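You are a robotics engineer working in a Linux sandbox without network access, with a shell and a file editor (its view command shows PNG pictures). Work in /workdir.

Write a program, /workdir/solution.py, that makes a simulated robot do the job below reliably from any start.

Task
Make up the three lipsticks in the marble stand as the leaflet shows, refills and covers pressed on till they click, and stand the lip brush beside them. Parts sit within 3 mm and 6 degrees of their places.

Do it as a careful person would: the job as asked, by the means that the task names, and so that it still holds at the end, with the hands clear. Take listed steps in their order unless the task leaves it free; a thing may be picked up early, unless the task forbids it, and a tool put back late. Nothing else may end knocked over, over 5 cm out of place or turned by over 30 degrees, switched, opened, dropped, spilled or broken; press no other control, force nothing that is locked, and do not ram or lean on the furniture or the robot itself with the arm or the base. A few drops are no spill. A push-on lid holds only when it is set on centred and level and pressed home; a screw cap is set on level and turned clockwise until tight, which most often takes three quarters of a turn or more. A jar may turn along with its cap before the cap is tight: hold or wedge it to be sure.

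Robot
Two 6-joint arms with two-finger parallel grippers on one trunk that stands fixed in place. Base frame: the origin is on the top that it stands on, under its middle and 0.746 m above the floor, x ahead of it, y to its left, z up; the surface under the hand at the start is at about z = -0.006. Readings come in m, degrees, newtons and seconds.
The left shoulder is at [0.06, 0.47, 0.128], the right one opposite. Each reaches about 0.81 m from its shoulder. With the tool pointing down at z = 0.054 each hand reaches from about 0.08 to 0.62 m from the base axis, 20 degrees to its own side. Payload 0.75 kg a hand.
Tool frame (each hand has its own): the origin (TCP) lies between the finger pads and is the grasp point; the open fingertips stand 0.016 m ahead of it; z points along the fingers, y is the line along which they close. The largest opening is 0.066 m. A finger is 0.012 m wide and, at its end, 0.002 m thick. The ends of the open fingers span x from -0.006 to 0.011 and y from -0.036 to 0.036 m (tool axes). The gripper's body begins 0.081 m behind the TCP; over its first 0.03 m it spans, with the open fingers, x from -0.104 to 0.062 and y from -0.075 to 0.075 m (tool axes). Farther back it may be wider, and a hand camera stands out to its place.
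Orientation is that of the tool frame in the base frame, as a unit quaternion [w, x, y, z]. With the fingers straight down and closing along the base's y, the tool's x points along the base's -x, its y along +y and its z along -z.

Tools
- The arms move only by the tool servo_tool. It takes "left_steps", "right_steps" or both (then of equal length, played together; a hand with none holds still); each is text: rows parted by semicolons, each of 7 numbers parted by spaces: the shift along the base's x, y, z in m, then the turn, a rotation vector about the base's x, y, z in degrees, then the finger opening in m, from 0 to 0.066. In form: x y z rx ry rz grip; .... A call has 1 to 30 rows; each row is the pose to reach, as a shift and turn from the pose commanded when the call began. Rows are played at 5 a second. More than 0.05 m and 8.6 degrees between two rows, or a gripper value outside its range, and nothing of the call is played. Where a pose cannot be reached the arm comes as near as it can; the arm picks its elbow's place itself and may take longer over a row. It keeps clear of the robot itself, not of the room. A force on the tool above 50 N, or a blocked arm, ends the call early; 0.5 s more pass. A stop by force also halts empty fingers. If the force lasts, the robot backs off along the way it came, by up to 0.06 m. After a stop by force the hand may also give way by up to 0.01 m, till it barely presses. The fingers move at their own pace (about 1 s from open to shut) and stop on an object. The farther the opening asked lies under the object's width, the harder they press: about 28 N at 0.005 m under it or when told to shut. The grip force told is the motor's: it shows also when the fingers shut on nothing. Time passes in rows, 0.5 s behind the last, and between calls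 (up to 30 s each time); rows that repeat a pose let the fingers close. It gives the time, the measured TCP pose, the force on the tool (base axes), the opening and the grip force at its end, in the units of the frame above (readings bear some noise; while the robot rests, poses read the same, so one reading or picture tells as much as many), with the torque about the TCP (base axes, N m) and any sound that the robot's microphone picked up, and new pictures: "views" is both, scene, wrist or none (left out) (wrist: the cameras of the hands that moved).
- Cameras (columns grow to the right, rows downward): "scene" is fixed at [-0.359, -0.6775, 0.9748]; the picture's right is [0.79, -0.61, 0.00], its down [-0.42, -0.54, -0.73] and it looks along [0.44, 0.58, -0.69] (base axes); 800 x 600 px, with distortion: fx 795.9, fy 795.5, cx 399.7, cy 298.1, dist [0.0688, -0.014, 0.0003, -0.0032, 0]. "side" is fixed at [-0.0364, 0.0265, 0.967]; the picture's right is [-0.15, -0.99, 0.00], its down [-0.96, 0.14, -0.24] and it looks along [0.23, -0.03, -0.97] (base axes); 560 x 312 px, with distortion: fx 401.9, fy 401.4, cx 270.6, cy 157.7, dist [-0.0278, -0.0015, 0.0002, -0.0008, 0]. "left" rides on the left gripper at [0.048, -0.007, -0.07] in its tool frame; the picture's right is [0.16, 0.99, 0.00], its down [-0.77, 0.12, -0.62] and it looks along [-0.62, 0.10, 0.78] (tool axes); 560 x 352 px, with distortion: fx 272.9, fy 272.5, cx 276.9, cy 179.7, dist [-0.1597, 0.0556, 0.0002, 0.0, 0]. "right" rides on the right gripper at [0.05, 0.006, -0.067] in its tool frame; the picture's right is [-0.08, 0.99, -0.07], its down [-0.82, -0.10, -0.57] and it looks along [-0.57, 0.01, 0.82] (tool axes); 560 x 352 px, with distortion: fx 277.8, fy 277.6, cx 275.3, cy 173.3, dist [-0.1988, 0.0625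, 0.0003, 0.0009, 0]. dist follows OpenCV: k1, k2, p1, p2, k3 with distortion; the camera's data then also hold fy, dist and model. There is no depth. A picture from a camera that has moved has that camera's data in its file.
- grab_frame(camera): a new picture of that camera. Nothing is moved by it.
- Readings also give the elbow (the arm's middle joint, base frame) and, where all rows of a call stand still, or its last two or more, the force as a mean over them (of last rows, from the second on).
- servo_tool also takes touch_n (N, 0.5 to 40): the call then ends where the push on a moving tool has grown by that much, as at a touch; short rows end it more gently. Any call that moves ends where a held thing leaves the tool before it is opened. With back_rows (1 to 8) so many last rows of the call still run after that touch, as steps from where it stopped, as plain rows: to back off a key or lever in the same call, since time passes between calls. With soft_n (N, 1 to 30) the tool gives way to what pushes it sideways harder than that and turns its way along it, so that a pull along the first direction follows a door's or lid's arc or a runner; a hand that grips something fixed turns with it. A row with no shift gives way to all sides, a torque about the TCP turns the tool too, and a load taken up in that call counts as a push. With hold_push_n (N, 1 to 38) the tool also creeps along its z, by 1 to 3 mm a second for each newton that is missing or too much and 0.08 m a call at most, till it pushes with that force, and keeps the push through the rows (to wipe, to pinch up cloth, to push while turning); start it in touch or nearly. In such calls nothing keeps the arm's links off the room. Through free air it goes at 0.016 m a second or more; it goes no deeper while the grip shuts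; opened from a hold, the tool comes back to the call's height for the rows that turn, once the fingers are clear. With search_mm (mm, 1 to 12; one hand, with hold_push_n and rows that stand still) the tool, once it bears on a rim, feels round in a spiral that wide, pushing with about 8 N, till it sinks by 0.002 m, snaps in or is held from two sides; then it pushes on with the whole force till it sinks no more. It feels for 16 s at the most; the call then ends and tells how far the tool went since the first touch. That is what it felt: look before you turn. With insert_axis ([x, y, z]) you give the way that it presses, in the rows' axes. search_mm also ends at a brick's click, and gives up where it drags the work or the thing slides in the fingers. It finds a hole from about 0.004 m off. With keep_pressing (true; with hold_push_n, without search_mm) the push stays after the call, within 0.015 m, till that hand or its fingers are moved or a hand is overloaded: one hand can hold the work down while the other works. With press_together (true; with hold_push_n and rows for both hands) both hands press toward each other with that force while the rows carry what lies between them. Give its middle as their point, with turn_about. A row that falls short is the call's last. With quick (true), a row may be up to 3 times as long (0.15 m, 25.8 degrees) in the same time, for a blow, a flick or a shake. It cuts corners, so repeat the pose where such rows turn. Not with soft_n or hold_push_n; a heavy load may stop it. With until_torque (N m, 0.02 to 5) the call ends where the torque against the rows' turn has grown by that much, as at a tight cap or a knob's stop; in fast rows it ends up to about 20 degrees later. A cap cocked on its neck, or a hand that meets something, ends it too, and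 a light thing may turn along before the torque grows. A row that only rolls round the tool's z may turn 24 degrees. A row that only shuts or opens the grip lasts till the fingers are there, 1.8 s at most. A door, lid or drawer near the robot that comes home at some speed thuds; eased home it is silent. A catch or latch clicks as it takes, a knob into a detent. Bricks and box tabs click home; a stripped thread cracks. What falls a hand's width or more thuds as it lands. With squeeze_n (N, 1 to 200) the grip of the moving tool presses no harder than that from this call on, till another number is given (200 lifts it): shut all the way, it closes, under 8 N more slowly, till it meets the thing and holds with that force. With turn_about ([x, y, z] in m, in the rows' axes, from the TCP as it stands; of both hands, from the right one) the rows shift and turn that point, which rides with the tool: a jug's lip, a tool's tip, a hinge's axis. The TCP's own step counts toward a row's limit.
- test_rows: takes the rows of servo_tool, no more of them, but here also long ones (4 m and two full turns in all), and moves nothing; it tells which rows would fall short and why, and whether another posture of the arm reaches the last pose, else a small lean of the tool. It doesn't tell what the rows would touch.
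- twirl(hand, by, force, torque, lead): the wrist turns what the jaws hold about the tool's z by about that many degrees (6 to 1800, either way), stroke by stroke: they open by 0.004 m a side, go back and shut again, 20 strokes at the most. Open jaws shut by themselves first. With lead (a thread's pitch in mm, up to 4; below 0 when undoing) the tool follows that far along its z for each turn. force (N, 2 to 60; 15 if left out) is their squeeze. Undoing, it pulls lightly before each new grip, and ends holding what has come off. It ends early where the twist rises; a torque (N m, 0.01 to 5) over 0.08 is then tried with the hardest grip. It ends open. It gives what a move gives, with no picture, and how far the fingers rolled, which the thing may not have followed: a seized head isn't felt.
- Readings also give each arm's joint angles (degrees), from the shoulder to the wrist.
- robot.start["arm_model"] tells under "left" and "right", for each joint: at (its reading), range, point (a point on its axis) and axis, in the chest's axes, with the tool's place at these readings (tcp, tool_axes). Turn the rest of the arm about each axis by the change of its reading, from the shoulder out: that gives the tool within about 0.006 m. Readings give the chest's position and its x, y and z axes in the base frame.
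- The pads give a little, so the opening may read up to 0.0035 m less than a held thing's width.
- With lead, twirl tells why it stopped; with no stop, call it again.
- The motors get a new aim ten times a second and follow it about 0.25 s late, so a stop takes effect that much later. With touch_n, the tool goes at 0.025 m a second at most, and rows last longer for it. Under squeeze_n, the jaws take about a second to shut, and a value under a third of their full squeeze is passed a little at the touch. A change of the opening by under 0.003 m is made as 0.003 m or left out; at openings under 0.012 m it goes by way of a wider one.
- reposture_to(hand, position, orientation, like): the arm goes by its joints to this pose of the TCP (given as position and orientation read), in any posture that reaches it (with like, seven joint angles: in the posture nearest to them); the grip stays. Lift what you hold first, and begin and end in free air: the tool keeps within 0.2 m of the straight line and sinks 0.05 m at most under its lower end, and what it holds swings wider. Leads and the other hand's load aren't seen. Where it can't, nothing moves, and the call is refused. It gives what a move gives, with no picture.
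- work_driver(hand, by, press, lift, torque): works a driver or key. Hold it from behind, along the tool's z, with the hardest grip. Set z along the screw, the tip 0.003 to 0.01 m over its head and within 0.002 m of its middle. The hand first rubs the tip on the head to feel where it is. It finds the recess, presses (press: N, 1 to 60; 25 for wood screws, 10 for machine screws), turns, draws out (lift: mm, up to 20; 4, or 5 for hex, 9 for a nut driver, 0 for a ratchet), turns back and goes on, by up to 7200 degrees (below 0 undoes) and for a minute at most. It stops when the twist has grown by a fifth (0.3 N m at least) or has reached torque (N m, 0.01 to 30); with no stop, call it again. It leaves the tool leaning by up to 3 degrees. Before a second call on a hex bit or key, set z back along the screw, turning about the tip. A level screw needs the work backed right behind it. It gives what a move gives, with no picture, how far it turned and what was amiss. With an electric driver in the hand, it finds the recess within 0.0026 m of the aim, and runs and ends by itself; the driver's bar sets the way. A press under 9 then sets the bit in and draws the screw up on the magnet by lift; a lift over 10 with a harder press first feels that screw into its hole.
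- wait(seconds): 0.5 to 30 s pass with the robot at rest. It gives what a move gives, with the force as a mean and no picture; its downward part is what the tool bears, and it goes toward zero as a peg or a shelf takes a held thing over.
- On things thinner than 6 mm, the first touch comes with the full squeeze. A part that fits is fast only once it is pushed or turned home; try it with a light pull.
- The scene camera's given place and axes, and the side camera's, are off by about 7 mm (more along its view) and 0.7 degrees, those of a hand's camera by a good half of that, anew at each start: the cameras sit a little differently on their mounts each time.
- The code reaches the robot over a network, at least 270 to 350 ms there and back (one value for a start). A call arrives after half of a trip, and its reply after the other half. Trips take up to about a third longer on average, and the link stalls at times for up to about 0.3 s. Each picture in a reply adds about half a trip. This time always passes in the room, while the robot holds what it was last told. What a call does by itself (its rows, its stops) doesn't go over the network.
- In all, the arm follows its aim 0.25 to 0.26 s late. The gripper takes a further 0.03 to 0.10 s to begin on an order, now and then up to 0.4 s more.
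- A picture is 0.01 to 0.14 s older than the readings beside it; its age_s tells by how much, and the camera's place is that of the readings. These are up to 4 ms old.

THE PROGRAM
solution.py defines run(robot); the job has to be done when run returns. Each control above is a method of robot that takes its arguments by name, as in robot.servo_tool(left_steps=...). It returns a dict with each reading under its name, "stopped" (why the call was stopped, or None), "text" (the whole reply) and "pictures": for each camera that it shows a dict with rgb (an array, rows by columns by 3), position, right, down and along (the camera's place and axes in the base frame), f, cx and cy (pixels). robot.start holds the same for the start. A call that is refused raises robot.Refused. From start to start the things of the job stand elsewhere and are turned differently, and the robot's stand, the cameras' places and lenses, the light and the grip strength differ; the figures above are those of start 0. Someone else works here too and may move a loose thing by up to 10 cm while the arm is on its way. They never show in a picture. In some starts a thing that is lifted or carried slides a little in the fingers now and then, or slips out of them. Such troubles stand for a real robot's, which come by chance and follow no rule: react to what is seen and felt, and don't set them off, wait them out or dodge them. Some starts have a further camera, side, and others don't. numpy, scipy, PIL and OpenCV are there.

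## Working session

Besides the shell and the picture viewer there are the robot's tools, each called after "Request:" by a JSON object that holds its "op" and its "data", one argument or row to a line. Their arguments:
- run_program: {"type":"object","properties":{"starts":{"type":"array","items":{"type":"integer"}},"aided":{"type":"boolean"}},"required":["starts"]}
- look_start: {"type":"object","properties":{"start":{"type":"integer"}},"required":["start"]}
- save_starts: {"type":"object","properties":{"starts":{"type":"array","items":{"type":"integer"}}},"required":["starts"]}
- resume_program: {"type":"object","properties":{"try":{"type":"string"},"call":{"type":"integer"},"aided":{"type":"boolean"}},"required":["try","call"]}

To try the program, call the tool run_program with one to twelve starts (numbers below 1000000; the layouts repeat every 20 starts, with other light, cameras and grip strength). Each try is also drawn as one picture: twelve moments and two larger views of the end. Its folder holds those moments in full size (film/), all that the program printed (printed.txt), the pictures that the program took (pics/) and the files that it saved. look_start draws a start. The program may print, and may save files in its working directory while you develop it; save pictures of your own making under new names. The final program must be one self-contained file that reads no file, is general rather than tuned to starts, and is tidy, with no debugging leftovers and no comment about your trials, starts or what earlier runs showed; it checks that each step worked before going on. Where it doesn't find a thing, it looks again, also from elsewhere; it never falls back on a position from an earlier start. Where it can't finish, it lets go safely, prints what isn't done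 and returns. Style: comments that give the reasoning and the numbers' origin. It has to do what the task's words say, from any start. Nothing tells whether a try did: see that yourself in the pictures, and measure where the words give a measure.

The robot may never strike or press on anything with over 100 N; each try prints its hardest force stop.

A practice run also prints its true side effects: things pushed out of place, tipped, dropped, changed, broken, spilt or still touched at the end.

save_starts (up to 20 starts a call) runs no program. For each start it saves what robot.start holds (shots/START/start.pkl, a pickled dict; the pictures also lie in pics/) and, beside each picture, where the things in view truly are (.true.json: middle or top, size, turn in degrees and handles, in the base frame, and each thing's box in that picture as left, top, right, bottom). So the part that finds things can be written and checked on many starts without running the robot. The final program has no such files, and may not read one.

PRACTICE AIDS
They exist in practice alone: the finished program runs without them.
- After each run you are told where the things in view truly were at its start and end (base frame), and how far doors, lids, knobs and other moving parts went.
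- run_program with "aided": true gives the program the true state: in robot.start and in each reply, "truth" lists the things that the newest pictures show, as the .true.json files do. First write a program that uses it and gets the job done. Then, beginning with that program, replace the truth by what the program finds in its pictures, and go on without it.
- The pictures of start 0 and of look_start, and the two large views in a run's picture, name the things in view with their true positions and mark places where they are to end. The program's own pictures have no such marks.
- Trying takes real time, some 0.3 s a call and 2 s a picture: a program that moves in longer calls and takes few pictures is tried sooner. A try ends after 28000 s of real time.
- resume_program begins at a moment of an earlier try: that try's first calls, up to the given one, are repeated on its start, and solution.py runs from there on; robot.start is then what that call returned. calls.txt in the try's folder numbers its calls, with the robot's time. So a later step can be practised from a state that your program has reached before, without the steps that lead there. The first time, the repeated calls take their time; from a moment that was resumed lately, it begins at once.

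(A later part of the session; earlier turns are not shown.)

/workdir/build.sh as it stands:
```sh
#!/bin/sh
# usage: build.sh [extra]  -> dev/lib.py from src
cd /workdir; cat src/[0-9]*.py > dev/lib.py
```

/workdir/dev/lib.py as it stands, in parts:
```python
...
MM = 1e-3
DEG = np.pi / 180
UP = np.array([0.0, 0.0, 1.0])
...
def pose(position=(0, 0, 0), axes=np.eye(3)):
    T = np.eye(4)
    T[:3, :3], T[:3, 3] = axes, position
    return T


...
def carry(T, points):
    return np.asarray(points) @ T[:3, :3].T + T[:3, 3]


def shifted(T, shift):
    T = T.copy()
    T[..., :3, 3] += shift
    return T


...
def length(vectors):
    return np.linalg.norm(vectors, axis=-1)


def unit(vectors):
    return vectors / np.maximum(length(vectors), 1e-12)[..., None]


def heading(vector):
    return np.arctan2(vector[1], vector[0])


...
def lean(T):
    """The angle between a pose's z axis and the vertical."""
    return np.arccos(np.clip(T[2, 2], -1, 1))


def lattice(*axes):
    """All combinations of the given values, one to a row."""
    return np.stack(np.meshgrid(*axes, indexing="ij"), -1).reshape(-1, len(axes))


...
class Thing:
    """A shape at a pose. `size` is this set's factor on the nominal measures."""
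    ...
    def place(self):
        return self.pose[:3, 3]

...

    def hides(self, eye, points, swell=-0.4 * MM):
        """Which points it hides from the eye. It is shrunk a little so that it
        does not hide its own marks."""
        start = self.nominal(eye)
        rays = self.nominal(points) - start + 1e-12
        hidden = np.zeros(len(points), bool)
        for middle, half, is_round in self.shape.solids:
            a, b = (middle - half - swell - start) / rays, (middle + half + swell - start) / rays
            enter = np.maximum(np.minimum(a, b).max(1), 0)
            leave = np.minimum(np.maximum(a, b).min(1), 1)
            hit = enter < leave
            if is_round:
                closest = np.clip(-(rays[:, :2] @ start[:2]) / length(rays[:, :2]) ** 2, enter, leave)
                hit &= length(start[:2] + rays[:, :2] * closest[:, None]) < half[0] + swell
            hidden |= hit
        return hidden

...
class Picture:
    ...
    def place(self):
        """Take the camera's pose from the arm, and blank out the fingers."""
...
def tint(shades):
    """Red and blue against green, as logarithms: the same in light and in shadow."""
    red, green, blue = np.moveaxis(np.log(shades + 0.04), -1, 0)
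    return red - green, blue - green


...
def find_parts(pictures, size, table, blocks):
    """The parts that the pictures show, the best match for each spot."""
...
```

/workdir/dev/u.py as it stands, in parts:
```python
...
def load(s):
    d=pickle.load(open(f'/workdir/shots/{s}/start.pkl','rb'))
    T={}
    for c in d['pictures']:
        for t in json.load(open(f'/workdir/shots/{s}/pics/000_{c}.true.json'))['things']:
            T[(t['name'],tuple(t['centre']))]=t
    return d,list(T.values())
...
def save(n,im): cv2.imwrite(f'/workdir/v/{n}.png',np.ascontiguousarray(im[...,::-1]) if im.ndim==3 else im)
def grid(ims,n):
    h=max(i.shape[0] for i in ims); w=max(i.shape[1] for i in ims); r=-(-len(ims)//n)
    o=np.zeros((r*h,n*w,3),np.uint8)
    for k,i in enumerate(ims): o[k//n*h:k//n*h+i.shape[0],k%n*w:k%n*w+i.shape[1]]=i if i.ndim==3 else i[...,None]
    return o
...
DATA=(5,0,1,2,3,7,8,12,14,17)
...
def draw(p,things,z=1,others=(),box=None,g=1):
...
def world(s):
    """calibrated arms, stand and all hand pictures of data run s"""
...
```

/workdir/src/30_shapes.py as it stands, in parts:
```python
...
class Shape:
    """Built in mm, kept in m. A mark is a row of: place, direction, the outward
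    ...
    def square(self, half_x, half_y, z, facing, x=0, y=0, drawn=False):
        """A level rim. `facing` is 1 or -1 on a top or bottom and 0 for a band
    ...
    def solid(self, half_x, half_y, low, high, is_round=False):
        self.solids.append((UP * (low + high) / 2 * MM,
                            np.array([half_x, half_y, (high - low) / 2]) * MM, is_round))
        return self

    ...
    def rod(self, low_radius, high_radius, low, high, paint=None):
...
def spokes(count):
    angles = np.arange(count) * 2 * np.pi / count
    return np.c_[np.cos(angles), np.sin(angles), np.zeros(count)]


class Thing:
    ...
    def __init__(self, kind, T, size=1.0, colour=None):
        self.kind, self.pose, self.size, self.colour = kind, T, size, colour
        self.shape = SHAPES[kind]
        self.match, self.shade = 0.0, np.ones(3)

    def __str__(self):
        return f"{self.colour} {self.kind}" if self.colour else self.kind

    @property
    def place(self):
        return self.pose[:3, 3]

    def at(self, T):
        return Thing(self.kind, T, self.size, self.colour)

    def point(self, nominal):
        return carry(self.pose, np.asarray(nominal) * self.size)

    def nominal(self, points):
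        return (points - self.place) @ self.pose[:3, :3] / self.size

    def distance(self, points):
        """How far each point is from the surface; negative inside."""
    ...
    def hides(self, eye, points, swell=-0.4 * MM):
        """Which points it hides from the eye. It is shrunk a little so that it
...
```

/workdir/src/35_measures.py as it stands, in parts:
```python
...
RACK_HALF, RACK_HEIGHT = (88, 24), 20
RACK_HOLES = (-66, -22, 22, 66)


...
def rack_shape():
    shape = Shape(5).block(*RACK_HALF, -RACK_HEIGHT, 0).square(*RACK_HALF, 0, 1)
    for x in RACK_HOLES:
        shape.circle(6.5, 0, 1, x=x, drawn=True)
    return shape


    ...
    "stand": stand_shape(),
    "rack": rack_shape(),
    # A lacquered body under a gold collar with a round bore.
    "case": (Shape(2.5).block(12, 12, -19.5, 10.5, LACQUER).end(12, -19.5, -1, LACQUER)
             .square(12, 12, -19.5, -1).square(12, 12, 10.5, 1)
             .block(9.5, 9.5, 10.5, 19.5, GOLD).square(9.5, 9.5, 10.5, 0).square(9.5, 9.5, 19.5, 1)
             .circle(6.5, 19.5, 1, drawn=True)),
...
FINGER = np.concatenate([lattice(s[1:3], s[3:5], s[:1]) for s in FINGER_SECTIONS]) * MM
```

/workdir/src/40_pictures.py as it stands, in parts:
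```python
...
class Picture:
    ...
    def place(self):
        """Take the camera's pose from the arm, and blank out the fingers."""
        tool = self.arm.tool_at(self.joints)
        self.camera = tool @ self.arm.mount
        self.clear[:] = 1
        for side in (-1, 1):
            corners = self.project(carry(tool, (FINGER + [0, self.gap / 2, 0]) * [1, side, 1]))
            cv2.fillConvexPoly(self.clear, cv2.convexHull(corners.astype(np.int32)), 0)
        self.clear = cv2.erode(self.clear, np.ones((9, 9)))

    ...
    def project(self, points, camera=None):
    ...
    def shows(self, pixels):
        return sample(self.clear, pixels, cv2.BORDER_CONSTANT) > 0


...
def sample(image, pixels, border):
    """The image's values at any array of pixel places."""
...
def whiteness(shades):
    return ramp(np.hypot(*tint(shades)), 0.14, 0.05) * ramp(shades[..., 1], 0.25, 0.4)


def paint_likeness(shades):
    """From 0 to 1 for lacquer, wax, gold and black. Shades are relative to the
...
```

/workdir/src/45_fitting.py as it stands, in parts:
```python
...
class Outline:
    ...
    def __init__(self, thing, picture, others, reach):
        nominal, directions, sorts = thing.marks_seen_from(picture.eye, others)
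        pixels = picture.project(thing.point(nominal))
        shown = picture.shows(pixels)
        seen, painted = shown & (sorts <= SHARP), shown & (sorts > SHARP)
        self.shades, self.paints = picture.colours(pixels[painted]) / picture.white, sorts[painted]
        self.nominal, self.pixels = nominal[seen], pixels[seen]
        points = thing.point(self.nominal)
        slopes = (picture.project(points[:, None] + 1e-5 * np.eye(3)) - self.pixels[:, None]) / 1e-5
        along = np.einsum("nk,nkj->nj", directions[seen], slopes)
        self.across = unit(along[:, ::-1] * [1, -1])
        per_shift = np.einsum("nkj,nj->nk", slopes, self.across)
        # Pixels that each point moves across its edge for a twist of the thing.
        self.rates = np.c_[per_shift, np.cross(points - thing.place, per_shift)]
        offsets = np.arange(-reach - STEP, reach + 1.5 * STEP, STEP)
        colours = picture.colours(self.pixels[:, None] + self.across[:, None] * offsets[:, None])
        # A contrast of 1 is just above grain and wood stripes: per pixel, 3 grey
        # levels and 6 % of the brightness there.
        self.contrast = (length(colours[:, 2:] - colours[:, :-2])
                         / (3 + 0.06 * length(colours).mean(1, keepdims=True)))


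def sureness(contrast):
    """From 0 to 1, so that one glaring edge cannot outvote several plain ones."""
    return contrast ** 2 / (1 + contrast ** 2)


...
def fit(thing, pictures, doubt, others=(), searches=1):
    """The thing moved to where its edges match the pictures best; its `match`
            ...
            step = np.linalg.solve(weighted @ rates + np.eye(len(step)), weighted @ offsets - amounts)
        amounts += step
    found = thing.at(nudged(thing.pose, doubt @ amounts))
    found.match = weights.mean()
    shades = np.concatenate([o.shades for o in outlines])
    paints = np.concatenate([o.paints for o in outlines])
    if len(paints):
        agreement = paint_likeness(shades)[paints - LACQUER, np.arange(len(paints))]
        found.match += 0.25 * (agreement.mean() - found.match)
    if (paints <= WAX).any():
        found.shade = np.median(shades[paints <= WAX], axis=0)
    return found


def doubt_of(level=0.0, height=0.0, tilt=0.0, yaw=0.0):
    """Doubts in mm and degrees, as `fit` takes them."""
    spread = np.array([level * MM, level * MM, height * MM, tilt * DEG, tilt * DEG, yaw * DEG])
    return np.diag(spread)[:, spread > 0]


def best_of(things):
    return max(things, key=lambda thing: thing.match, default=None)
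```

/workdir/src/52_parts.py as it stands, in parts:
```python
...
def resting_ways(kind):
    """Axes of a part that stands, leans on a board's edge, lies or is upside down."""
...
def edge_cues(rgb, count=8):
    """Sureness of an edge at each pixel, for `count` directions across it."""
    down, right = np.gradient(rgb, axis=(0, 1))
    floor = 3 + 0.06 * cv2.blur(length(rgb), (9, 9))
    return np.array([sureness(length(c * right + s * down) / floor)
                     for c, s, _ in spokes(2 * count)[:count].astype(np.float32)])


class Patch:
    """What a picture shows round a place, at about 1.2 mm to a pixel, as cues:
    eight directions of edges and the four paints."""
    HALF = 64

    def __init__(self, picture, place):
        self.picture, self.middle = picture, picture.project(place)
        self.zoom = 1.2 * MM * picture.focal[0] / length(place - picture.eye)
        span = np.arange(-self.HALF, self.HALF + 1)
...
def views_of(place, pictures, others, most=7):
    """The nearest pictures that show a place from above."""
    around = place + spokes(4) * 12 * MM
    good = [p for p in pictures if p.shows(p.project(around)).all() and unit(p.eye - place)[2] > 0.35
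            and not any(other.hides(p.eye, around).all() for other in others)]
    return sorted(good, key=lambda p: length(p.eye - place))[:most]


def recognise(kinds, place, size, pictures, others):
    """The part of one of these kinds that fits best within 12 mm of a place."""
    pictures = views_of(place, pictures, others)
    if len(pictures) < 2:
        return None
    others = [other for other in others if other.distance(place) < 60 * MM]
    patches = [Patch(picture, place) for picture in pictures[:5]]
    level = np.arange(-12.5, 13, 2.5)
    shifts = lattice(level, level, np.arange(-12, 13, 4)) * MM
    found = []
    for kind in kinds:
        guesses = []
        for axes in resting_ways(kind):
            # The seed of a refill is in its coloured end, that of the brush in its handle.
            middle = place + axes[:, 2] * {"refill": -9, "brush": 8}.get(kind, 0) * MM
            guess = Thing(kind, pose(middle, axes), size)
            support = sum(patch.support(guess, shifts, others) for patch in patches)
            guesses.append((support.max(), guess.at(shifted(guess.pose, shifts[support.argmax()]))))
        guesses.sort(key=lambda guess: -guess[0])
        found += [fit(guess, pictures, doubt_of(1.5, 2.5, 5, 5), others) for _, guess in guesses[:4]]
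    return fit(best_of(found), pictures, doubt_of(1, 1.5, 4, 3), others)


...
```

```bash
cd /workdir/dev; cat > t21.py <<'EOF'
from u import *
from lib import *
import time,sys
from multiprocessing import Pool
f3=lambda c:'(%.2f %.2f %.2f)'%(*tint(c),c[1])
def one(s):
    cv2.setNumThreads(1)
    arms,S,P=world(s); T=load(s)[1]; st=[t for t in T if 'marble' in t['name']][0]; off=S.place-[*st['centre'][:2],st['foot_top_z'][1]]; table=S.place[2]-.03*S.size
    l,rk=pickle.load(open(f'/tmp/blocks{s}.pkl','rb')); B=[S,Thing('leaflet',l),Thing('rack',rk,S.size)]
    V=[p for p in P if p.tag[:3] in('sur','ove')]; t0=time.time()
    F=find_parts(V,S.size,table,B); o=f'{s} %.0fs'%(time.time()-t0); pickle.dump([(f.kind,f.pose) for f in F if f.match>.35],open(f'/tmp/ref{s}.pkl','wb'))
    for t in sorted(T,key=lambda t:t['name']):
        kind=t['name'].split()[-1]
        if kind not in('case','cover','refill','brush'): continue
        c=t['centre']+off; f=min(F,key=lambda f:length(f.place-c),default=None)
        if f is None or length(f.place-c)>.025: o+=f' | MISS {kind} {t["tilt"]}'; continue
        F.remove(f); o+=' | %s%s %.2f e%.0f t%d/%d'%(kind[:2],'' if kind==f.kind else '!!'+f.kind,f.match,length(f.place-c)*1e3,lean(f.pose)/DEG,t['tilt'])+(f3(f.shade) if len(sys.argv)>1 and kind in sys.argv[1] else '')
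    return o+' || '+' '.join('%s %.2f %s'%(f.kind,f.match,f.place.round(2)) for f in F if f.match>.25)
with Pool(2) as p:
    for o in p.imap(one,DATA): print(o)
EOF
export OMP_NUM_THREADS=1 OPENBLAS_NUM_THREADS=1; time python t21.py
```

```text
5 10s | MISS brush 0 | ca 0.64 e2 t0/0 | ca 0.50 e1 t1/0 | ca 0.62 e1 t0/0 | co 0.75 e2 t90/90 | MISS cover 90 | MISS cover 90 | re 0.63 e1 t1/0 | re 0.64 e1 t2/0 | re 0.69 e1 t1/0 || cover 0.60 [ 0.16 -0.39  0.01] brush 0.59 [0.03 0.02 0.04] case 0.54 [ 0.46 -0.    0.02] cover 0.52 [0.45 0.14 0.01] cover 0.48 [ 0.46 -0.17  0.02] case 0.48 [0.21 0.01 0.02] cover 0.48 [0.46 0.07 0.02] brush 0.45 [ 0.13 -0.44  0.07] case 0.44 [0.25 0.01 0.03] case 0.41 [ 0.35  0.05 -0.01]
0 10s | MISS brush 0 | ca 0.50 e4 t2/0 | ca 0.40 e2 t1/0 | ca 0.58 e3 t1/0 | co 0.64 e2 t95/95 | co 0.61 e3 t90/90 | co 0.64 e4 t90/90 | re 0.39 e3 t8/90 | re 0.61 e2 t1/0 | re 0.65 e1 t0/0 || case 0.56 [ 0.18 -0.01  0.03] case 0.51 [ 0.16 -0.37  0.01] cover 0.47 [0.43 0.13 0.02] cover 0.45 [ 0.41 -0.11  0.02] case 0.40 [ 0.21 -0.01  0.03] brush 0.38 [0.13 0.44 0.06] brush 0.37 [0.17 0.39 0.05] brush 0.36 [ 0.14 -0.44  0.05] case 0.35 [ 0.32 -0.03  0.  ] cover 0.32 [ 0.03  0.   -0.01]
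1 10s | MISS brush 0 | ca 0.47 e4 t0/0 | ca 0.39 e3 t0/0 | ca 0.59 e1 t0/0 | co 0.66 e1 t88/90 | co 0.59 e2 t86/90 | co 0.59 e2 t88/90 | re 0.47 e4 t92/90 | re 0.60 e1 t85/90 | re 0.51 e10 t76/90 || cover 0.53 [ 0.42 -0.16  0.02] cover 0.48 [0.44 0.02 0.02] cover 0.46 [0.45 0.19 0.04] brush 0.45 [ 0.13 -0.42  0.  ] cover 0.44 [0.45 0.09 0.02] brush 0.42 [0.15 0.41 0.01] cover 0.41 [ 0.42 -0.13  0.02] case 0.36 [ 0.34 -0.06 -0.  ] cover 0.36 [0.2  0.04 0.04] case 0.36 [0.34 0.1  0.01]
2 11s | br 0.65 e6 t0/0 | ca 0.53 e1 t18/20 | ca 0.30 e2 t1/0 | ca 0.58 e2 t2/0 | co 0.66 e1 t86/90 | co 0.60 e1 t103/102 | co 0.70 e1 t91/90 | re 0.58 e2 t86/90 | re 0.66 e2 t1/0 | re 0.32 e21 t84/0 || case 0.47 [ 0.43 -0.14  0.  ] cover 0.46 [ 0.5  -0.14  0.02] case 0.40 [ 0.27 -0.05  0.02] cover 0.39 [ 0.23 -0.01  0.03] cover 0.39 [ 0.29 -0.08  0.04] case 0.38 [ 0.43 -0.04  0.  ] cover 0.36 [ 0.51 -0.01  0.03] brush 0.32 [0.16 0.42 0.04] case 0.31 [0.44 0.01 0.  ]
3 11s | MISS brush 0 | ca 0.63 e1 t1/0 | ca 0.64 e2 t88/90 | ca 0.47 e2 t0/0 | co 0.75 e1 t89/90 | co 0.69 e1 t91/90 | co 0.70 e1 t90/90 | re 0.68 e2 t3/0 | re 0.71 e1 t1/0 | re 0.53 e4 t90/90 || cover 0.59 [ 0.45 -0.16  0.02] case 0.58 [0.2  0.02 0.03] case 0.58 [0.18 0.01 0.03] cover 0.58 [ 0.18 -0.03  0.04] cover 0.56 [ 0.21 -0.05  0.04] case 0.52 [ 0.46 -0.08  0.02] brush 0.46 [0.17 0.43 0.06] brush 0.36 [ 0.13 -0.44  0.05] case 0.36 [ 0.38 -0.09  0.01]
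7 9s | MISS brush 0 | ca 0.65 e1 t0/0 | ca 0.41 e1 t0/0 | ca 0.68 e1 t0/0 | co 0.68 e3 t89/90 | co 0.58 e3 t90/90 | co 0.65 e3 t91/90 | re 0.54 e10 t91/90 | re 0.65 e3 t75/90 | re 0.40 e16 t94/90 || brush 0.53 [0.02 0.02 0.03] cover 0.51 [ 0.16 -0.39  0.  ] cover 0.50 [0.5  0.14 0.01] cover 0.48 [ 0.5  -0.01  0.03] cover 0.44 [0.24 0.13 0.03] case 0.44 [0.38 0.19 0.01] cover 0.43 [0.04 0.01 0.01] brush 0.36 [ 0.14 -0.36  0.04] case 0.27 [0.37 0.04 0.02]
8 10s | MISS brush 0 | ca 0.47 e1 t0/0 | ca 0.38 e1 t1/0 | ca 0.66 e1 t0/0 | co 0.67 e1 t85/84 | co 0.62 e2 t90/90 | co 0.67 e1 t89/90 | re 0.45 e3 t4/90 | re 0.59 e1 t2/0 | re 0.70 e0 t2/0 || brush 0.53 [ 0.15 -0.42  0.  ] case 0.50 [0.38 0.04 0.01] brush 0.49 [ 0.02 -0.02  0.04] case 0.46 [ 0.16 -0.02  0.03] cover 0.45 [ 0.16 -0.05  0.05] case 0.41 [ 0.38 -0.02  0.02] case 0.40 [ 0.26 -0.01 -0.  ] cover 0.39 [0.39 0.11 0.03] case 0.39 [ 0.35 -0.16  0.03] brush 0.36 [0.11 0.41 0.03] case 0.27 [ 0.25 -0.09  0.02]
12 10s | MISS brush 0 | ca 0.54 e3 t0/0 | ca 0.36 e3 t1/0 | ca 0.60 e3 t89/90 | MISS cover 90 | MISS cover 90 | co 0.68 e1 t88/90 | re 0.66 e2 t3/0 | re 0.64 e1 t90/90 | re 0.44 e11 t86/90 || case 0.47 [ 0.42 -0.12  0.02] cover 0.46 [0.44 0.1  0.01] brush 0.46 [ 0.03 -0.02  0.04] cover 0.44 [0.44 0.01 0.03] cover 0.44 [ 0.19 -0.01  0.04] brush 0.42 [0.12 0.37 0.02] cover 0.41 [ 0.2  -0.04  0.03] cover 0.40 [0.18 0.02 0.03] case 0.35 [ 0.41 -0.19  0.03] case 0.33 [ 0.31  0.07 -0.  ]
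14 10s | br 0.64 e8 t0/0 | ca 0.58 e3 t0/0 | ca 0.36 e1 t3/0 | ca 0.57 e4 t0/14 | co 0.70 e1 t89/90 | MISS cover 90 | co 0.67 e2 t89/90 | re 0.52 e1 t92/90 | re 0.66 e2 t1/0 | re!!case 0.28 e10 t17/90 || case 0.55 [ 0.42 -0.1   0.02] case 0.46 [ 0.32  0.04 -0.  ] cover 0.46 [0.44 0.05 0.02] cover 0.46 [0.46 0.18 0.  ] cover 0.45 [ 0.17 -0.05  0.04] cover 0.45 [ 0.43 -0.04  0.03] case 0.45 [0.45 0.08 0.02] refill 0.41 [0.3  0.   0.01] cover 0.36 [ 0.2  -0.09  0.04] brush 0.34 [ 0.13 -0.43  0.06]
17 10s | MISS brush 0 | ca 0.64 e1 t0/0 | ca 0.36 e1 t0/0 | ca 0.50 e0 t0/0 | co 0.68 e2 t90/90 | co 0.72 e4 t90/90 | co 0.76 e1 t90/90 | re 0.48 e6 t12/90 | re 0.67 e1 t86/90 | re 0.47 e2 t88/90 || case 0.46 [ 0.41 -0.12  0.01] brush 0.46 [0.17 0.42 0.03] cover 0.43 [0.43 0.01 0.01] cover 0.41 [0.43 0.04 0.04] cover 0.36 [0.45 0.14 0.02] case 0.36 [ 0.4  -0.18  0.01] cover 0.36 [ 0.2  -0.02  0.04] brush 0.31 [0.12 0.4  0.04] case 0.27 [ 0.31 -0.11  0.01] case 0.27 [0.3 0.  0. ]
real	0m52.556s
user	1m42.323s
sys	0m0.513s
```

```bash
cd /workdir && python - <<'EOF'
s=open('src/45_fitting.py').read()
a=s.index("        colours = picture.colours(self.pixels[:, None]"); b=s.index("def sureness")
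s=s[:a]+'''        crossing = self.pixels[:, None] + self.across[:, None] * offsets[:, None]
        one, two = (picture.colours(crossing + side * unit(along)[:, None]) for side in (-0.75, 0.75))
        colours = (one + two) / 2
        self.contrast = edge_contrast(colours[:, 2:] - colours[:, :-2], (two - one)[:, 1:-1] / 1.5,
                                      length(colours).mean(1, keepdims=True))


def edge_contrast(across, along, brightness):
    """How much more the colour changes across a line than along it. 1 is just
    above grain and wood stripes: per pixel, 2 grey levels and 3 % of the brightness."""
    return np.maximum(length(across) - length(along), 0) / (2 + 0.03 * brightness)


'''+s[b:]
s=s.replace("found.match += 0.25 * (agreement.mean() - found.match)","found.match += (0.5 if thing.kind == \"refill\" else 0.25) * (agreement.mean() - found.match)")
open('src/45_fitting.py','w').write(s)

s=open('src/30_shapes.py').read()
s=s.replace('''    def at(self, T):''','''    @property
    def skin(self):
        return self.point(self.shape.marks[:, :3])

    def at(self, T):''')
open('src/30_shapes.py','w').write(s)

s=open('src/40_pictures.py').read()
a=s.index("        self.clear[:] = 1"); b=s.index("    @property\n    def eye")
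s=s[:a]+'''        left, right = (self.covered_by(carry(tool, (FINGER + [0, self.gap / 2, 0]) * [1, side, 1]))
                       for side in (-1, 1))
        self.clear = (~(left | right)).astype(np.uint8)

    def covered_by(self, points):
        """The pixels within 4 px of the hull of these points."""
        mask = np.zeros(self.rgb.shape[:2], np.uint8)
        cv2.fillConvexPoly(mask, cv2.convexHull(self.project(points).astype(np.int32)), 1)
        return cv2.dilate(mask, np.ones((9, 9))) > 0

'''+s[b:]
open('src/40_pictures.py','w').write(s)

s=open('src/52_parts.py').read()
a=s.index("    floor = 3 + 0.06"); b=s.index("class Patch")
s=s[:a]+'''    brightness = cv2.blur(length(rgb), (9, 9))
    return np.array([sureness(edge_contrast(c * right + s * down, c * down - s * right, brightness))
                     for c, s, _ in spokes(2 * count)[:count].astype(np.float32)])


'''+s[b:]
s=s[:s.index("def recognise")]+'''def floor_under(points, table, blocks):
    """The height of the table, or of the stand's or rack's top, under each point."""
    floor = np.full(points.shape[:-1], table)
    for block in blocks:
        if block.kind in ("stand", "rack"):
            inside = points * [1, 1, 0] + UP * (block.place[2] - 5 * MM)
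            floor = np.where(block.distance(inside) < -4 * MM, block.place[2], floor)
    return floor


def recognise(kinds, place, size, pictures, table, others):
    """The part of one of these kinds that fits best within 12 mm of a place."""
    pictures = views_of(place, pictures, others)
    if len(pictures) < 2:
        return None
    others = [other for other in others if other.distance(place) < 60 * MM]
    floor = floor_under(place, table, others)
    patches = [Patch(picture, place) for picture in pictures[:5]]
    level = np.arange(-12.5, 13, 2.5)
    shifts = lattice(level, level, [0, BOARD / 2, BOARD]) * MM
    found = []
    for kind in kinds:
        guesses = []
        for axes in resting_ways(kind):
            # The seed of a refill is in its coloured end, that of the brush in its handle.
            middle = place + axes[:, 2] * {"refill": -9, "brush": 15}.get(kind, 0) * MM
            guess = Thing(kind, pose(middle, axes), size)
            guess.pose[2, 3] += floor - guess.skin[:, 2].min()
            support = sum(patch.support(guess, shifts, others) for patch in patches)
            guesses.append((support.max(), guess.at(shifted(guess.pose, shifts[support.argmax()]))))
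        guesses.sort(key=lambda guess: -guess[0])
        found += [fit(guess, pictures, doubt_of(1.5, 2, 4, 5), others) for _, guess in guesses[:6]]
    # A part neither floats nor sinks into anything.
    best = best_of(part for part in found
                   if -3 * MM < part.skin[:, 2].min() - floor < (BOARD + 4) * MM
                   and all(other.distance(part.skin).min() > -3 * MM for other in others))
    return best and best_of([best, fit(best, pictures, doubt_of(1, 1.5, 6, 4), others)])


def seeds(pictures, table, blocks):
    """(kinds, place) for each spot above the table at which the pictures agree."""
    # Cue, its height in mm, the kinds it points to, blur in cells, how many at most.
    # A standing white case takes on the table's tint; its collar's detail gives it away.
    searches = ((0, 14, ("case", "cover"), 2, 8), (1, 8, ("refill",), 1.5, 4), (1, 38, ("refill",), 1, 1),
                (2, 6, ("brush",), 1.5, 2), (3, 39, ("case",), 1, 5))
    xs, ys = np.arange(0, 0.6, 3 * MM), np.arange(-0.42, 0.42, 3 * MM)
    ground = lattice(xs, ys, [0])
    ground[:, 2] = floor_under(ground, table, blocks)
    votes, voters = np.zeros((2, len(searches), len(ground)))
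    for picture in pictures:
        cues = seed_cues(picture, blocks)
        for row, (cue, height, *_) in enumerate(searches):
            points = ground + UP * height * MM
            pixels = picture.project(points)
            seen = picture.shows(pixels) & (unit(picture.eye - points)[:, 2] > 0.45)
            for block in blocks:
                seen[seen] = ~block.hides(picture.eye, points[seen], 2 * MM)
            votes[row, seen] += sample(cues[cue], pixels[seen], cv2.BORDER_REPLICATE)
            voters[row] += seen
    found = []
    for (_, _, kinds, blur, most), share in zip(searches, votes / np.maximum(voters + 0.5, 3)):
        share = gaussian_filter(share.reshape(len(xs), -1), blur)
        peaks = np.flatnonzero((share == maximum_filter(share, 15)) & (share > 0.25))
        found += [(kinds, ground[i] + UP * 12 * MM)
                  for i in sorted(peaks, key=lambda i: -share.flat[i])[:most]]
    return found


def seed_cues(picture, blocks):
    """Lacquer, wax, black and detail at each pixel, where nothing known explains them."""
    shades = picture.rgb / picture.white
    lacquer, wax, _, black = paint_likeness(shades)
    # Corners and rims have edges in all directions; wood stripes in only one.
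    detail = 5 * np.min([cv2.GaussianBlur(cue, (0, 0), 5) for cue in edge_cues(picture.rgb, 4)], 0)
    cues = np.array([lacquer, wax, black * (1 - lacquer), np.minimum(detail, 1)], np.float32)
    for block in blocks:
        known = picture.covered_by(block.skin)
        cues[2:, known] = 0
        if block.kind == "stand":
            cues[0, known] -= whiteness(shades[known])
        elif block.kind != "rack":
            cues[:2, known] = 0
    return cues


def racked_parts(rack, pictures):
    """The refills and the brush that stand in the rack's holes."""
    parts = []
    for x in RACK_HOLES:
        standing = [Thing(kind, pose(rack.point(np.array([x, 0, HALF_LENGTH[kind] - RACK_DEPTH]) * MM)),
                          rack.size) for kind in ("refill", "brush")]
        views = views_of(standing[0].place, pictures, ())
        parts.append(best_of(fit(part, views, doubt_of(1, 1, 2), [rack]) for part in standing))
    return [part for part in parts if part.match > 0.5]


def find_parts(pictures, size, table, known):
    """The loose parts that the pictures show, the best match for each spot."""
    found = [recognise(kinds, place, size, pictures, table, known)
             for kinds, place in seeds(pictures, table, known)]
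    parts = []
    for part in sorted(filter(None, found), key=lambda part: -part.match):
        if part.match > 0.2 and all(other.distance(part.skin).min() > -3 * MM for other in parts):
            parts.append(part)
    return parts
'''
open('src/52_parts.py','w').write(s)
s=open('src/35_measures.py').read()
s=s.replace("RACK_HOLES = (-66, -22, 22, 66)\n","""RACK_HOLES, RACK_DEPTH = (-66, -22, 22, 66), 16
BOARD = 6                                           # the boards' thickness
HALF_LENGTH = {"case": 19.5, "refill": 27.5, "cover": 26, "brush": 53.5}
""")
s=s.replace('''    "rack": rack_shape(),
''','''    "rack": rack_shape(),
    # The camera pole at the robot's middle, and the foot of each arm.
    "pole": Shape(20).rod(55, 55, 0, 75).solid(30, 30, 75, 600, is_round=True),
    "foot": Shape(20).block(115, 110, 0, 150).square(115, 110, 0, -1),
''')
open('src/35_measures.py','w').write(s)
s=open('dev/t21.py').read()
s=s.replace("F=find_parts(V,S.size,table,B);","R=racked_parts(B[2],V); F=R+find_parts(V,S.size,table,B+R+[Thing('pole',pose([0,0,table]))]+[Thing('foot',pose([.06,y,table])) for y in(-.47,.47)]);")
open('dev/t21.py','w').write(s)
EOF
./build.sh; cd dev; export OMP_NUM_THREADS=1 OPENBLAS_NUM_THREADS=1; time python t21.py
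```

```text
5 13s | br 0.72 e2 t0/0 | ca 0.66 e2 t0/0 | ca 0.54 e1 t1/0 | ca 0.64 e1 t0/0 | co 0.78 e2 t90/90 | co 0.69 e1 t92/90 | co 0.68 e2 t89/90 | re 0.64 e1 t1/0 | re 0.53 e1 t1/0 | re 0.66 e1 t1/0 || case 0.66 [0.35 0.22 0.02] case 0.64 [0.19 0.12 0.01]
0 12s | br 0.64 e3 t0/0 | ca 0.55 e3 t1/0 | ca 0.44 e3 t1/0 | ca 0.61 e2 t0/0 | co 0.67 e2 t95/95 | co 0.64 e3 t90/90 | co 0.65 e4 t91/90 | re 0.56 e4 t89/90 | re 0.63 e2 t0/0 | re 0.67 e1 t0/0 || case 0.61 [0.25 0.15 0.02] case 0.53 [0.15 0.18 0.02]
1 12s | br 0.61 e2 t1/0 | ca 0.50 e3 t0/0 | ca 0.43 e2 t0/0 | ca 0.62 e2 t0/0 | co 0.69 e1 t88/90 | co 0.63 e2 t87/90 | co 0.62 e2 t89/90 | re 0.38 e7 t94/90 | re 0.68 e0 t84/90 | re 0.35 e17 t85/90 || case 0.63 [0.16 0.13 0.02] case 0.53 [0.37 0.16 0.02] case 0.43 [0.3  0.22 0.02]
2 12s | br 0.65 e2 t0/0 | ca 0.55 e1 t18/20 | ca 0.35 e2 t2/0 | ca 0.60 e2 t2/0 | co 0.69 e1 t91/90 | co 0.64 e2 t104/102 | co 0.74 e1 t91/90 | re 0.70 e1 t91/90 | re 0.71 e2 t1/0 | re 0.68 e2 t2/0 || case 0.61 [0.31 0.09 0.02] case 0.54 [0.36 0.09 0.02]
3 14s | br 0.68 e1 t0/0 | ca 0.67 e1 t1/0 | ca 0.66 e2 t88/90 | ca 0.49 e2 t0/0 | co 0.78 e1 t89/90 | co 0.71 e1 t91/90 | co 0.73 e1 t90/90 | re 0.72 e1 t2/0 | re 0.70 e1 t1/0 | re 0.67 e2 t83/90 || case 0.68 [0.32 0.21 0.02] case 0.64 [0.37 0.11 0.01] case 0.49 [0.37 0.2  0.02]
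7 11s | br 0.62 e2 t0/0 | ca 0.69 e1 t0/0 | ca 0.45 e1 t0/0 | ca 0.71 e1 t1/0 | co 0.73 e2 t90/90 | co 0.64 e3 t90/90 | co 0.67 e3 t90/90 | re 0.39 e7 t90/90 | re 0.73 e2 t90/90 | re 0.73 e1 t88/90 || case 0.70 [0.17 0.26 0.02] case 0.69 [0.21 0.29 0.02] refill 0.67 [0.43 0.06 0.  ] case 0.45 [0.25 0.23 0.02] brush 0.34 [ 0.06 -0.01  0.01]
8 13s | br 0.70 e2 t0/0 | ca 0.50 e1 t0/0 | ca 0.41 e0 t1/0 | ca 0.70 e1 t0/0 | co 0.71 e1 t85/84 | co 0.66 e1 t91/90 | co 0.72 e1 t88/90 | re 0.70 e1 t91/90 | re 0.65 e1 t0/0 | re 0.70 e0 t2/0 || case 0.73 [0.22 0.18 0.02] refill 0.70 [ 0.32 -0.1  -0.  ] case 0.50 [0.33 0.17 0.02] case 0.41 [0.29 0.16 0.02]
12 12s | br 0.67 e2 t0/0 | ca 0.57 e3 t0/0 | ca 0.41 e3 t1/0 | ca 0.63 e3 t89/90 | co 0.70 e1 t89/90 | co 0.65 e1 t91/90 | co 0.72 e1 t89/90 | re 0.70 e2 t2/0 | re 0.71 e2 t89/90 | re 0.45 e9 t89/90 || refill 0.71 [ 0.36 -0.02 -0.  ] case 0.64 [0.37 0.23 0.  ] case 0.57 [0.16 0.17 0.02] case 0.42 [0.2  0.23 0.01]
14 13s | br 0.65 e1 t0/0 | ca 0.60 e2 t0/0 | ca 0.38 e1 t3/0 | ca 0.60 e4 t0/14 | co 0.74 e1 t89/90 | co 0.66 e1 t89/90 | co 0.72 e2 t89/90 | re 0.42 e11 t91/90 | re 0.62 e3 t1/0 | re 0.37 e15 t96/90 || case 0.59 [0.17 0.1  0.02] case 0.59 [0.25 0.22 0.02]
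17 12s | br 0.64 e3 t0/0 | ca 0.68 e2 t0/0 | ca 0.40 e1 t0/0 | ca 0.53 e1 t0/0 | co 0.72 e2 t90/90 | co 0.75 e3 t88/90 | co 0.80 e1 t90/90 | re 0.74 e1 t87/90 | re 0.76 e1 t87/90 | re 0.69 e0 t90/90 || case 0.68 [0.27 0.2  0.01] case 0.53 [0.24 0.13 0.02]
real	1m3.115s
user	2m2.945s
sys	0m1.259s
```

```bash
cd /workdir; python - <<'EOF'
s=open('src/52_parts.py').read()
s=s.replace("all(other.distance(part.skin).min() > -3 * MM for other in parts)","not any(part.overlaps(other) for other in parts)")
s=s.replace("all(other.distance(part.skin).min() > -3 * MM for other in others)","not any(part.overlaps(other) for other in others)")
open('src/52_parts.py','w').write(s)
s=open('src/30_shapes.py').read()
s=s.replace('''    def hides(self''','''    def overlaps(self, other):
        return other.distance(np.r_[self.skin, [self.place]]).min() < -4 * MM

    def hides(self''')
open('src/30_shapes.py','w').write(s)
EOF
./build.sh; cd dev; cat > t22.py <<'EOF'
from u import *
from lib import *
ims=[]
for s,xy in ((14,(.251,.211)),(14,(.301,-.004)),(14,(.386,.045)),(1,(.307,.056)),(7,(.412,.138)),(2,(.432,.127))):
    arms,S,P=world(s); T=load(s)[1]; st=[t for t in T if 'marble' in t['name']][0]; off=S.place-[*st['centre'][:2],st['foot_top_z'][1]]; table=S.place[2]-.03*S.size
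    l,rk=pickle.load(open(f'/tmp/blocks{s}.pkl','rb')); B=[S,Thing('leaflet',l),Thing('rack',rk,S.size)]
    V=[p for p in P if p.tag[:3] in('sur','ove')]; t=min(T,key=lambda t:length(np.subtract(t['centre'][:2],xy))); c=t['centre']+off
    kinds,pl=min(seeds(V,table,B),key=lambda x:length(x[1]-c)); f=recognise(kinds,pl,S.size,V,table,B); W=views_of(pl,V,B)
    print(s,len(W),'seed',((pl-c)*1e3).round(),'fit',((f.place-c)*1e3).round(),f.match,'table',(table-off[2]-st['foot_top_z'][0])*1e3)
    ims+=([draw(p,[f],3,B,(c,220),.7) for p in W]+[np.zeros((9,9,3),np.uint8)]*7)[:7]
save('a',grid(ims,7))
EOF
python t22.py
```

```text
14 5 seed [ -0.   4. -10.] fit [0. 4. 1.] 0.593635147482641 table -0.27481967701561366
14 7 seed [ 1. 12.  5.] fit [ 4. 10. 11.] 0.36639970654390863 table -0.27481967701561366
14 6 seed [3. 5. 5.] fit [0. 8. 8.] 0.38520413624757444 table -0.27481967701561366
1 7 seed [ 1. -3.  5.] fit [ 5. -3.  9.] 0.5389725822101742 table 0.7611059025136712
7 3 seed [ 2. -2.  4.] fit [-2. -1.  2.] 0.6927947434770187 table 0.2617724630473621
2 4 seed [  3.   6. -14.] fit [-1.  1.  1.] 0.34581877240311265 table 0.10710740364523914
```

View /workdir/v/a.png

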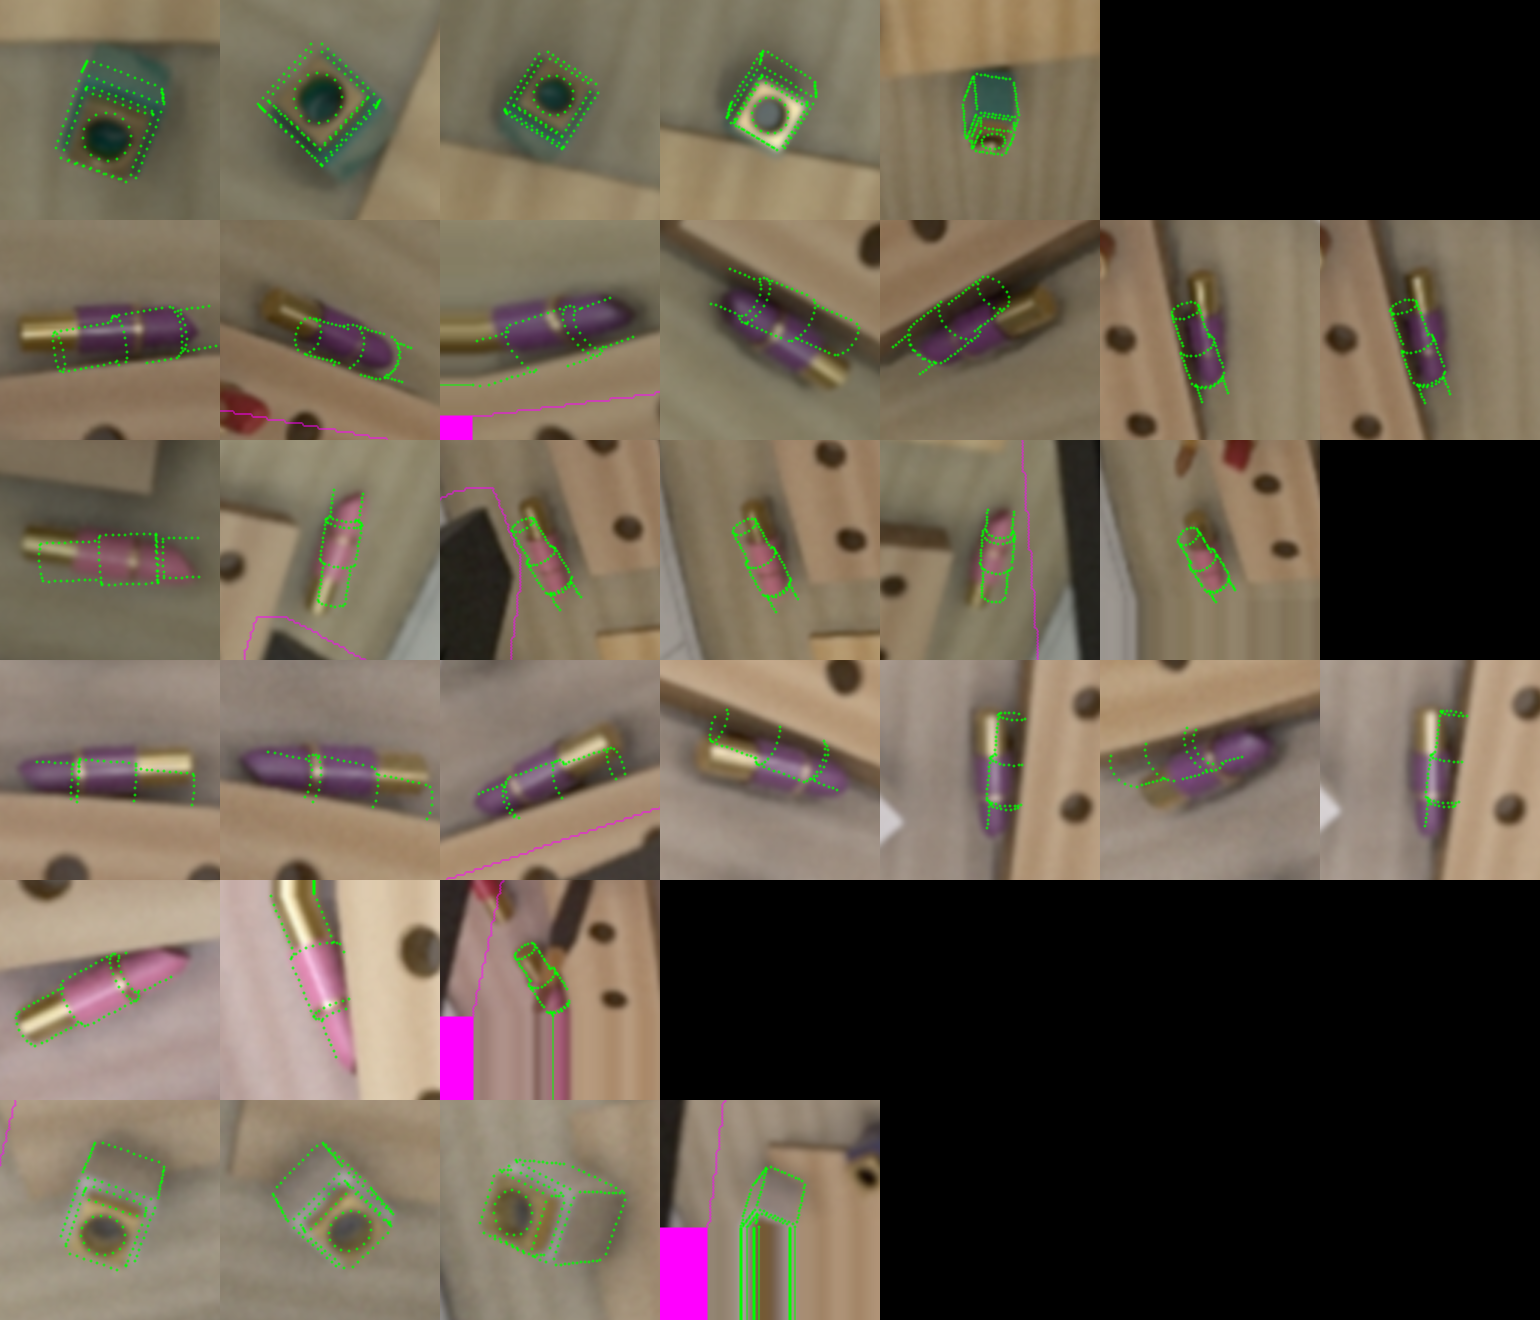

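```bash
cd /workdir/dev; cat > t23.py <<'EOF'
from u import *
from lib import *
import lib
f0=lib.fit
for s,xy in ((14,(.251,.211)),(14,(.386,.045))):
    arms,S,P=world(s); T=load(s)[1]; st=[t for t in T if 'marble' in t['name']][0]; off=S.place-[*st['centre'][:2],st['foot_top_z'][1]]; table=S.place[2]-.03*S.size
    l,rk=pickle.load(open(f'/tmp/blocks{s}.pkl','rb')); B=[S,Thing('leaflet',l),Thing('rack',rk,S.size)]
    V=[p for p in P if p.tag[:3] in('sur','ove')]; t=min(T,key=lambda t:length(np.subtract(t['centre'][:2],xy))); c=t['centre']+off
    def ff(g,*a,**k):
        f=f0(g,*a,**k); d=lambda f:f'{((f.place-c)*1e3).round()} t{lean(f.pose)/DEG:.0f} y{heading(f.pose[:3,2])/DEG:.0f}'
        if g.kind!='cover': print(g.kind,d(g),'->',d(f),'%.2f low %.1f'%(f.match,(f.skin[:,2].min()-table)*1e3),[f.overlaps(o) for o in B])
        return f
    lib.fit=ff
    kinds,pl=min(seeds(V,table,B),key=lambda x:length(x[1]-c)); f=recognise(kinds,pl,S.size,V,table,B)
EOF
python t23.py
```

```text
case [-0.  1. -2.] t0 y0 -> [0. 4. 1.] t1 y124 0.59 low 3.2 [np.False_, np.False_, np.False_]
case [-0.  1. -2.] t0 y0 -> [0. 4. 1.] t0 y153 0.59 low 3.1 [np.False_, np.False_, np.False_]
case [-0. -1.  1.] t15 y60 -> [-1. -1.  2.] t14 y73 0.59 low 1.1 [np.False_, np.False_, np.False_]
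case [-0. -1.  1.] t15 y80 -> [-1. -1.  2.] t14 y74 0.59 low 1.4 [np.False_, np.False_, np.False_]
case [-3.  4.  1.] t15 y-20 -> [0. 4. 1.] t1 y-45 0.57 low 2.9 [np.False_, np.False_, np.False_]
case [2. 6. 1.] t15 y-120 -> [1. 6. 1.] t8 y-110 0.51 low 1.3 [np.False_, np.False_, np.False_]
case [0. 4. 1.] t0 y153 -> [0. 4. 2.] t1 y120 0.59 low 3.3 [np.False_, np.False_, np.False_]
refill [0. 8. 7.] t90 y90 -> [ 1. 10.  6.] t98 y96 0.33 low 4.3 [np.False_, np.False_, np.False_]
refill [3. 8. 4.] t90 y80 -> [ 3. 12.  8.] t90 y71 0.29 low 7.2 [np.False_, np.False_, np.False_]
refill [-3.  8.  7.] t90 y100 -> [0. 8. 8.] t91 y99 0.39 low 7.5 [np.False_, np.False_, np.False_]
refill [4. 9. 4.] t90 y70 -> [ 6. 13.  5.] t90 y71 0.25 low 4.8 [np.False_, np.False_, np.False_]
refill [-4.  6.  7.] t90 y110 -> [-10.   3.   5.] t93 y96 0.29 low 3.9 [np.False_, np.False_, np.False_]
refill [6. 7. 7.] t90 y60 -> [ 5. 10.  5.] t95 y68 0.24 low 4.3 [np.False_, np.False_, np.False_]
refill [0. 8. 8.] t91 y99 -> [0. 9. 8.] t97 y97 0.37 low 6.7 [np.False_, np.False_, np.False_]
```

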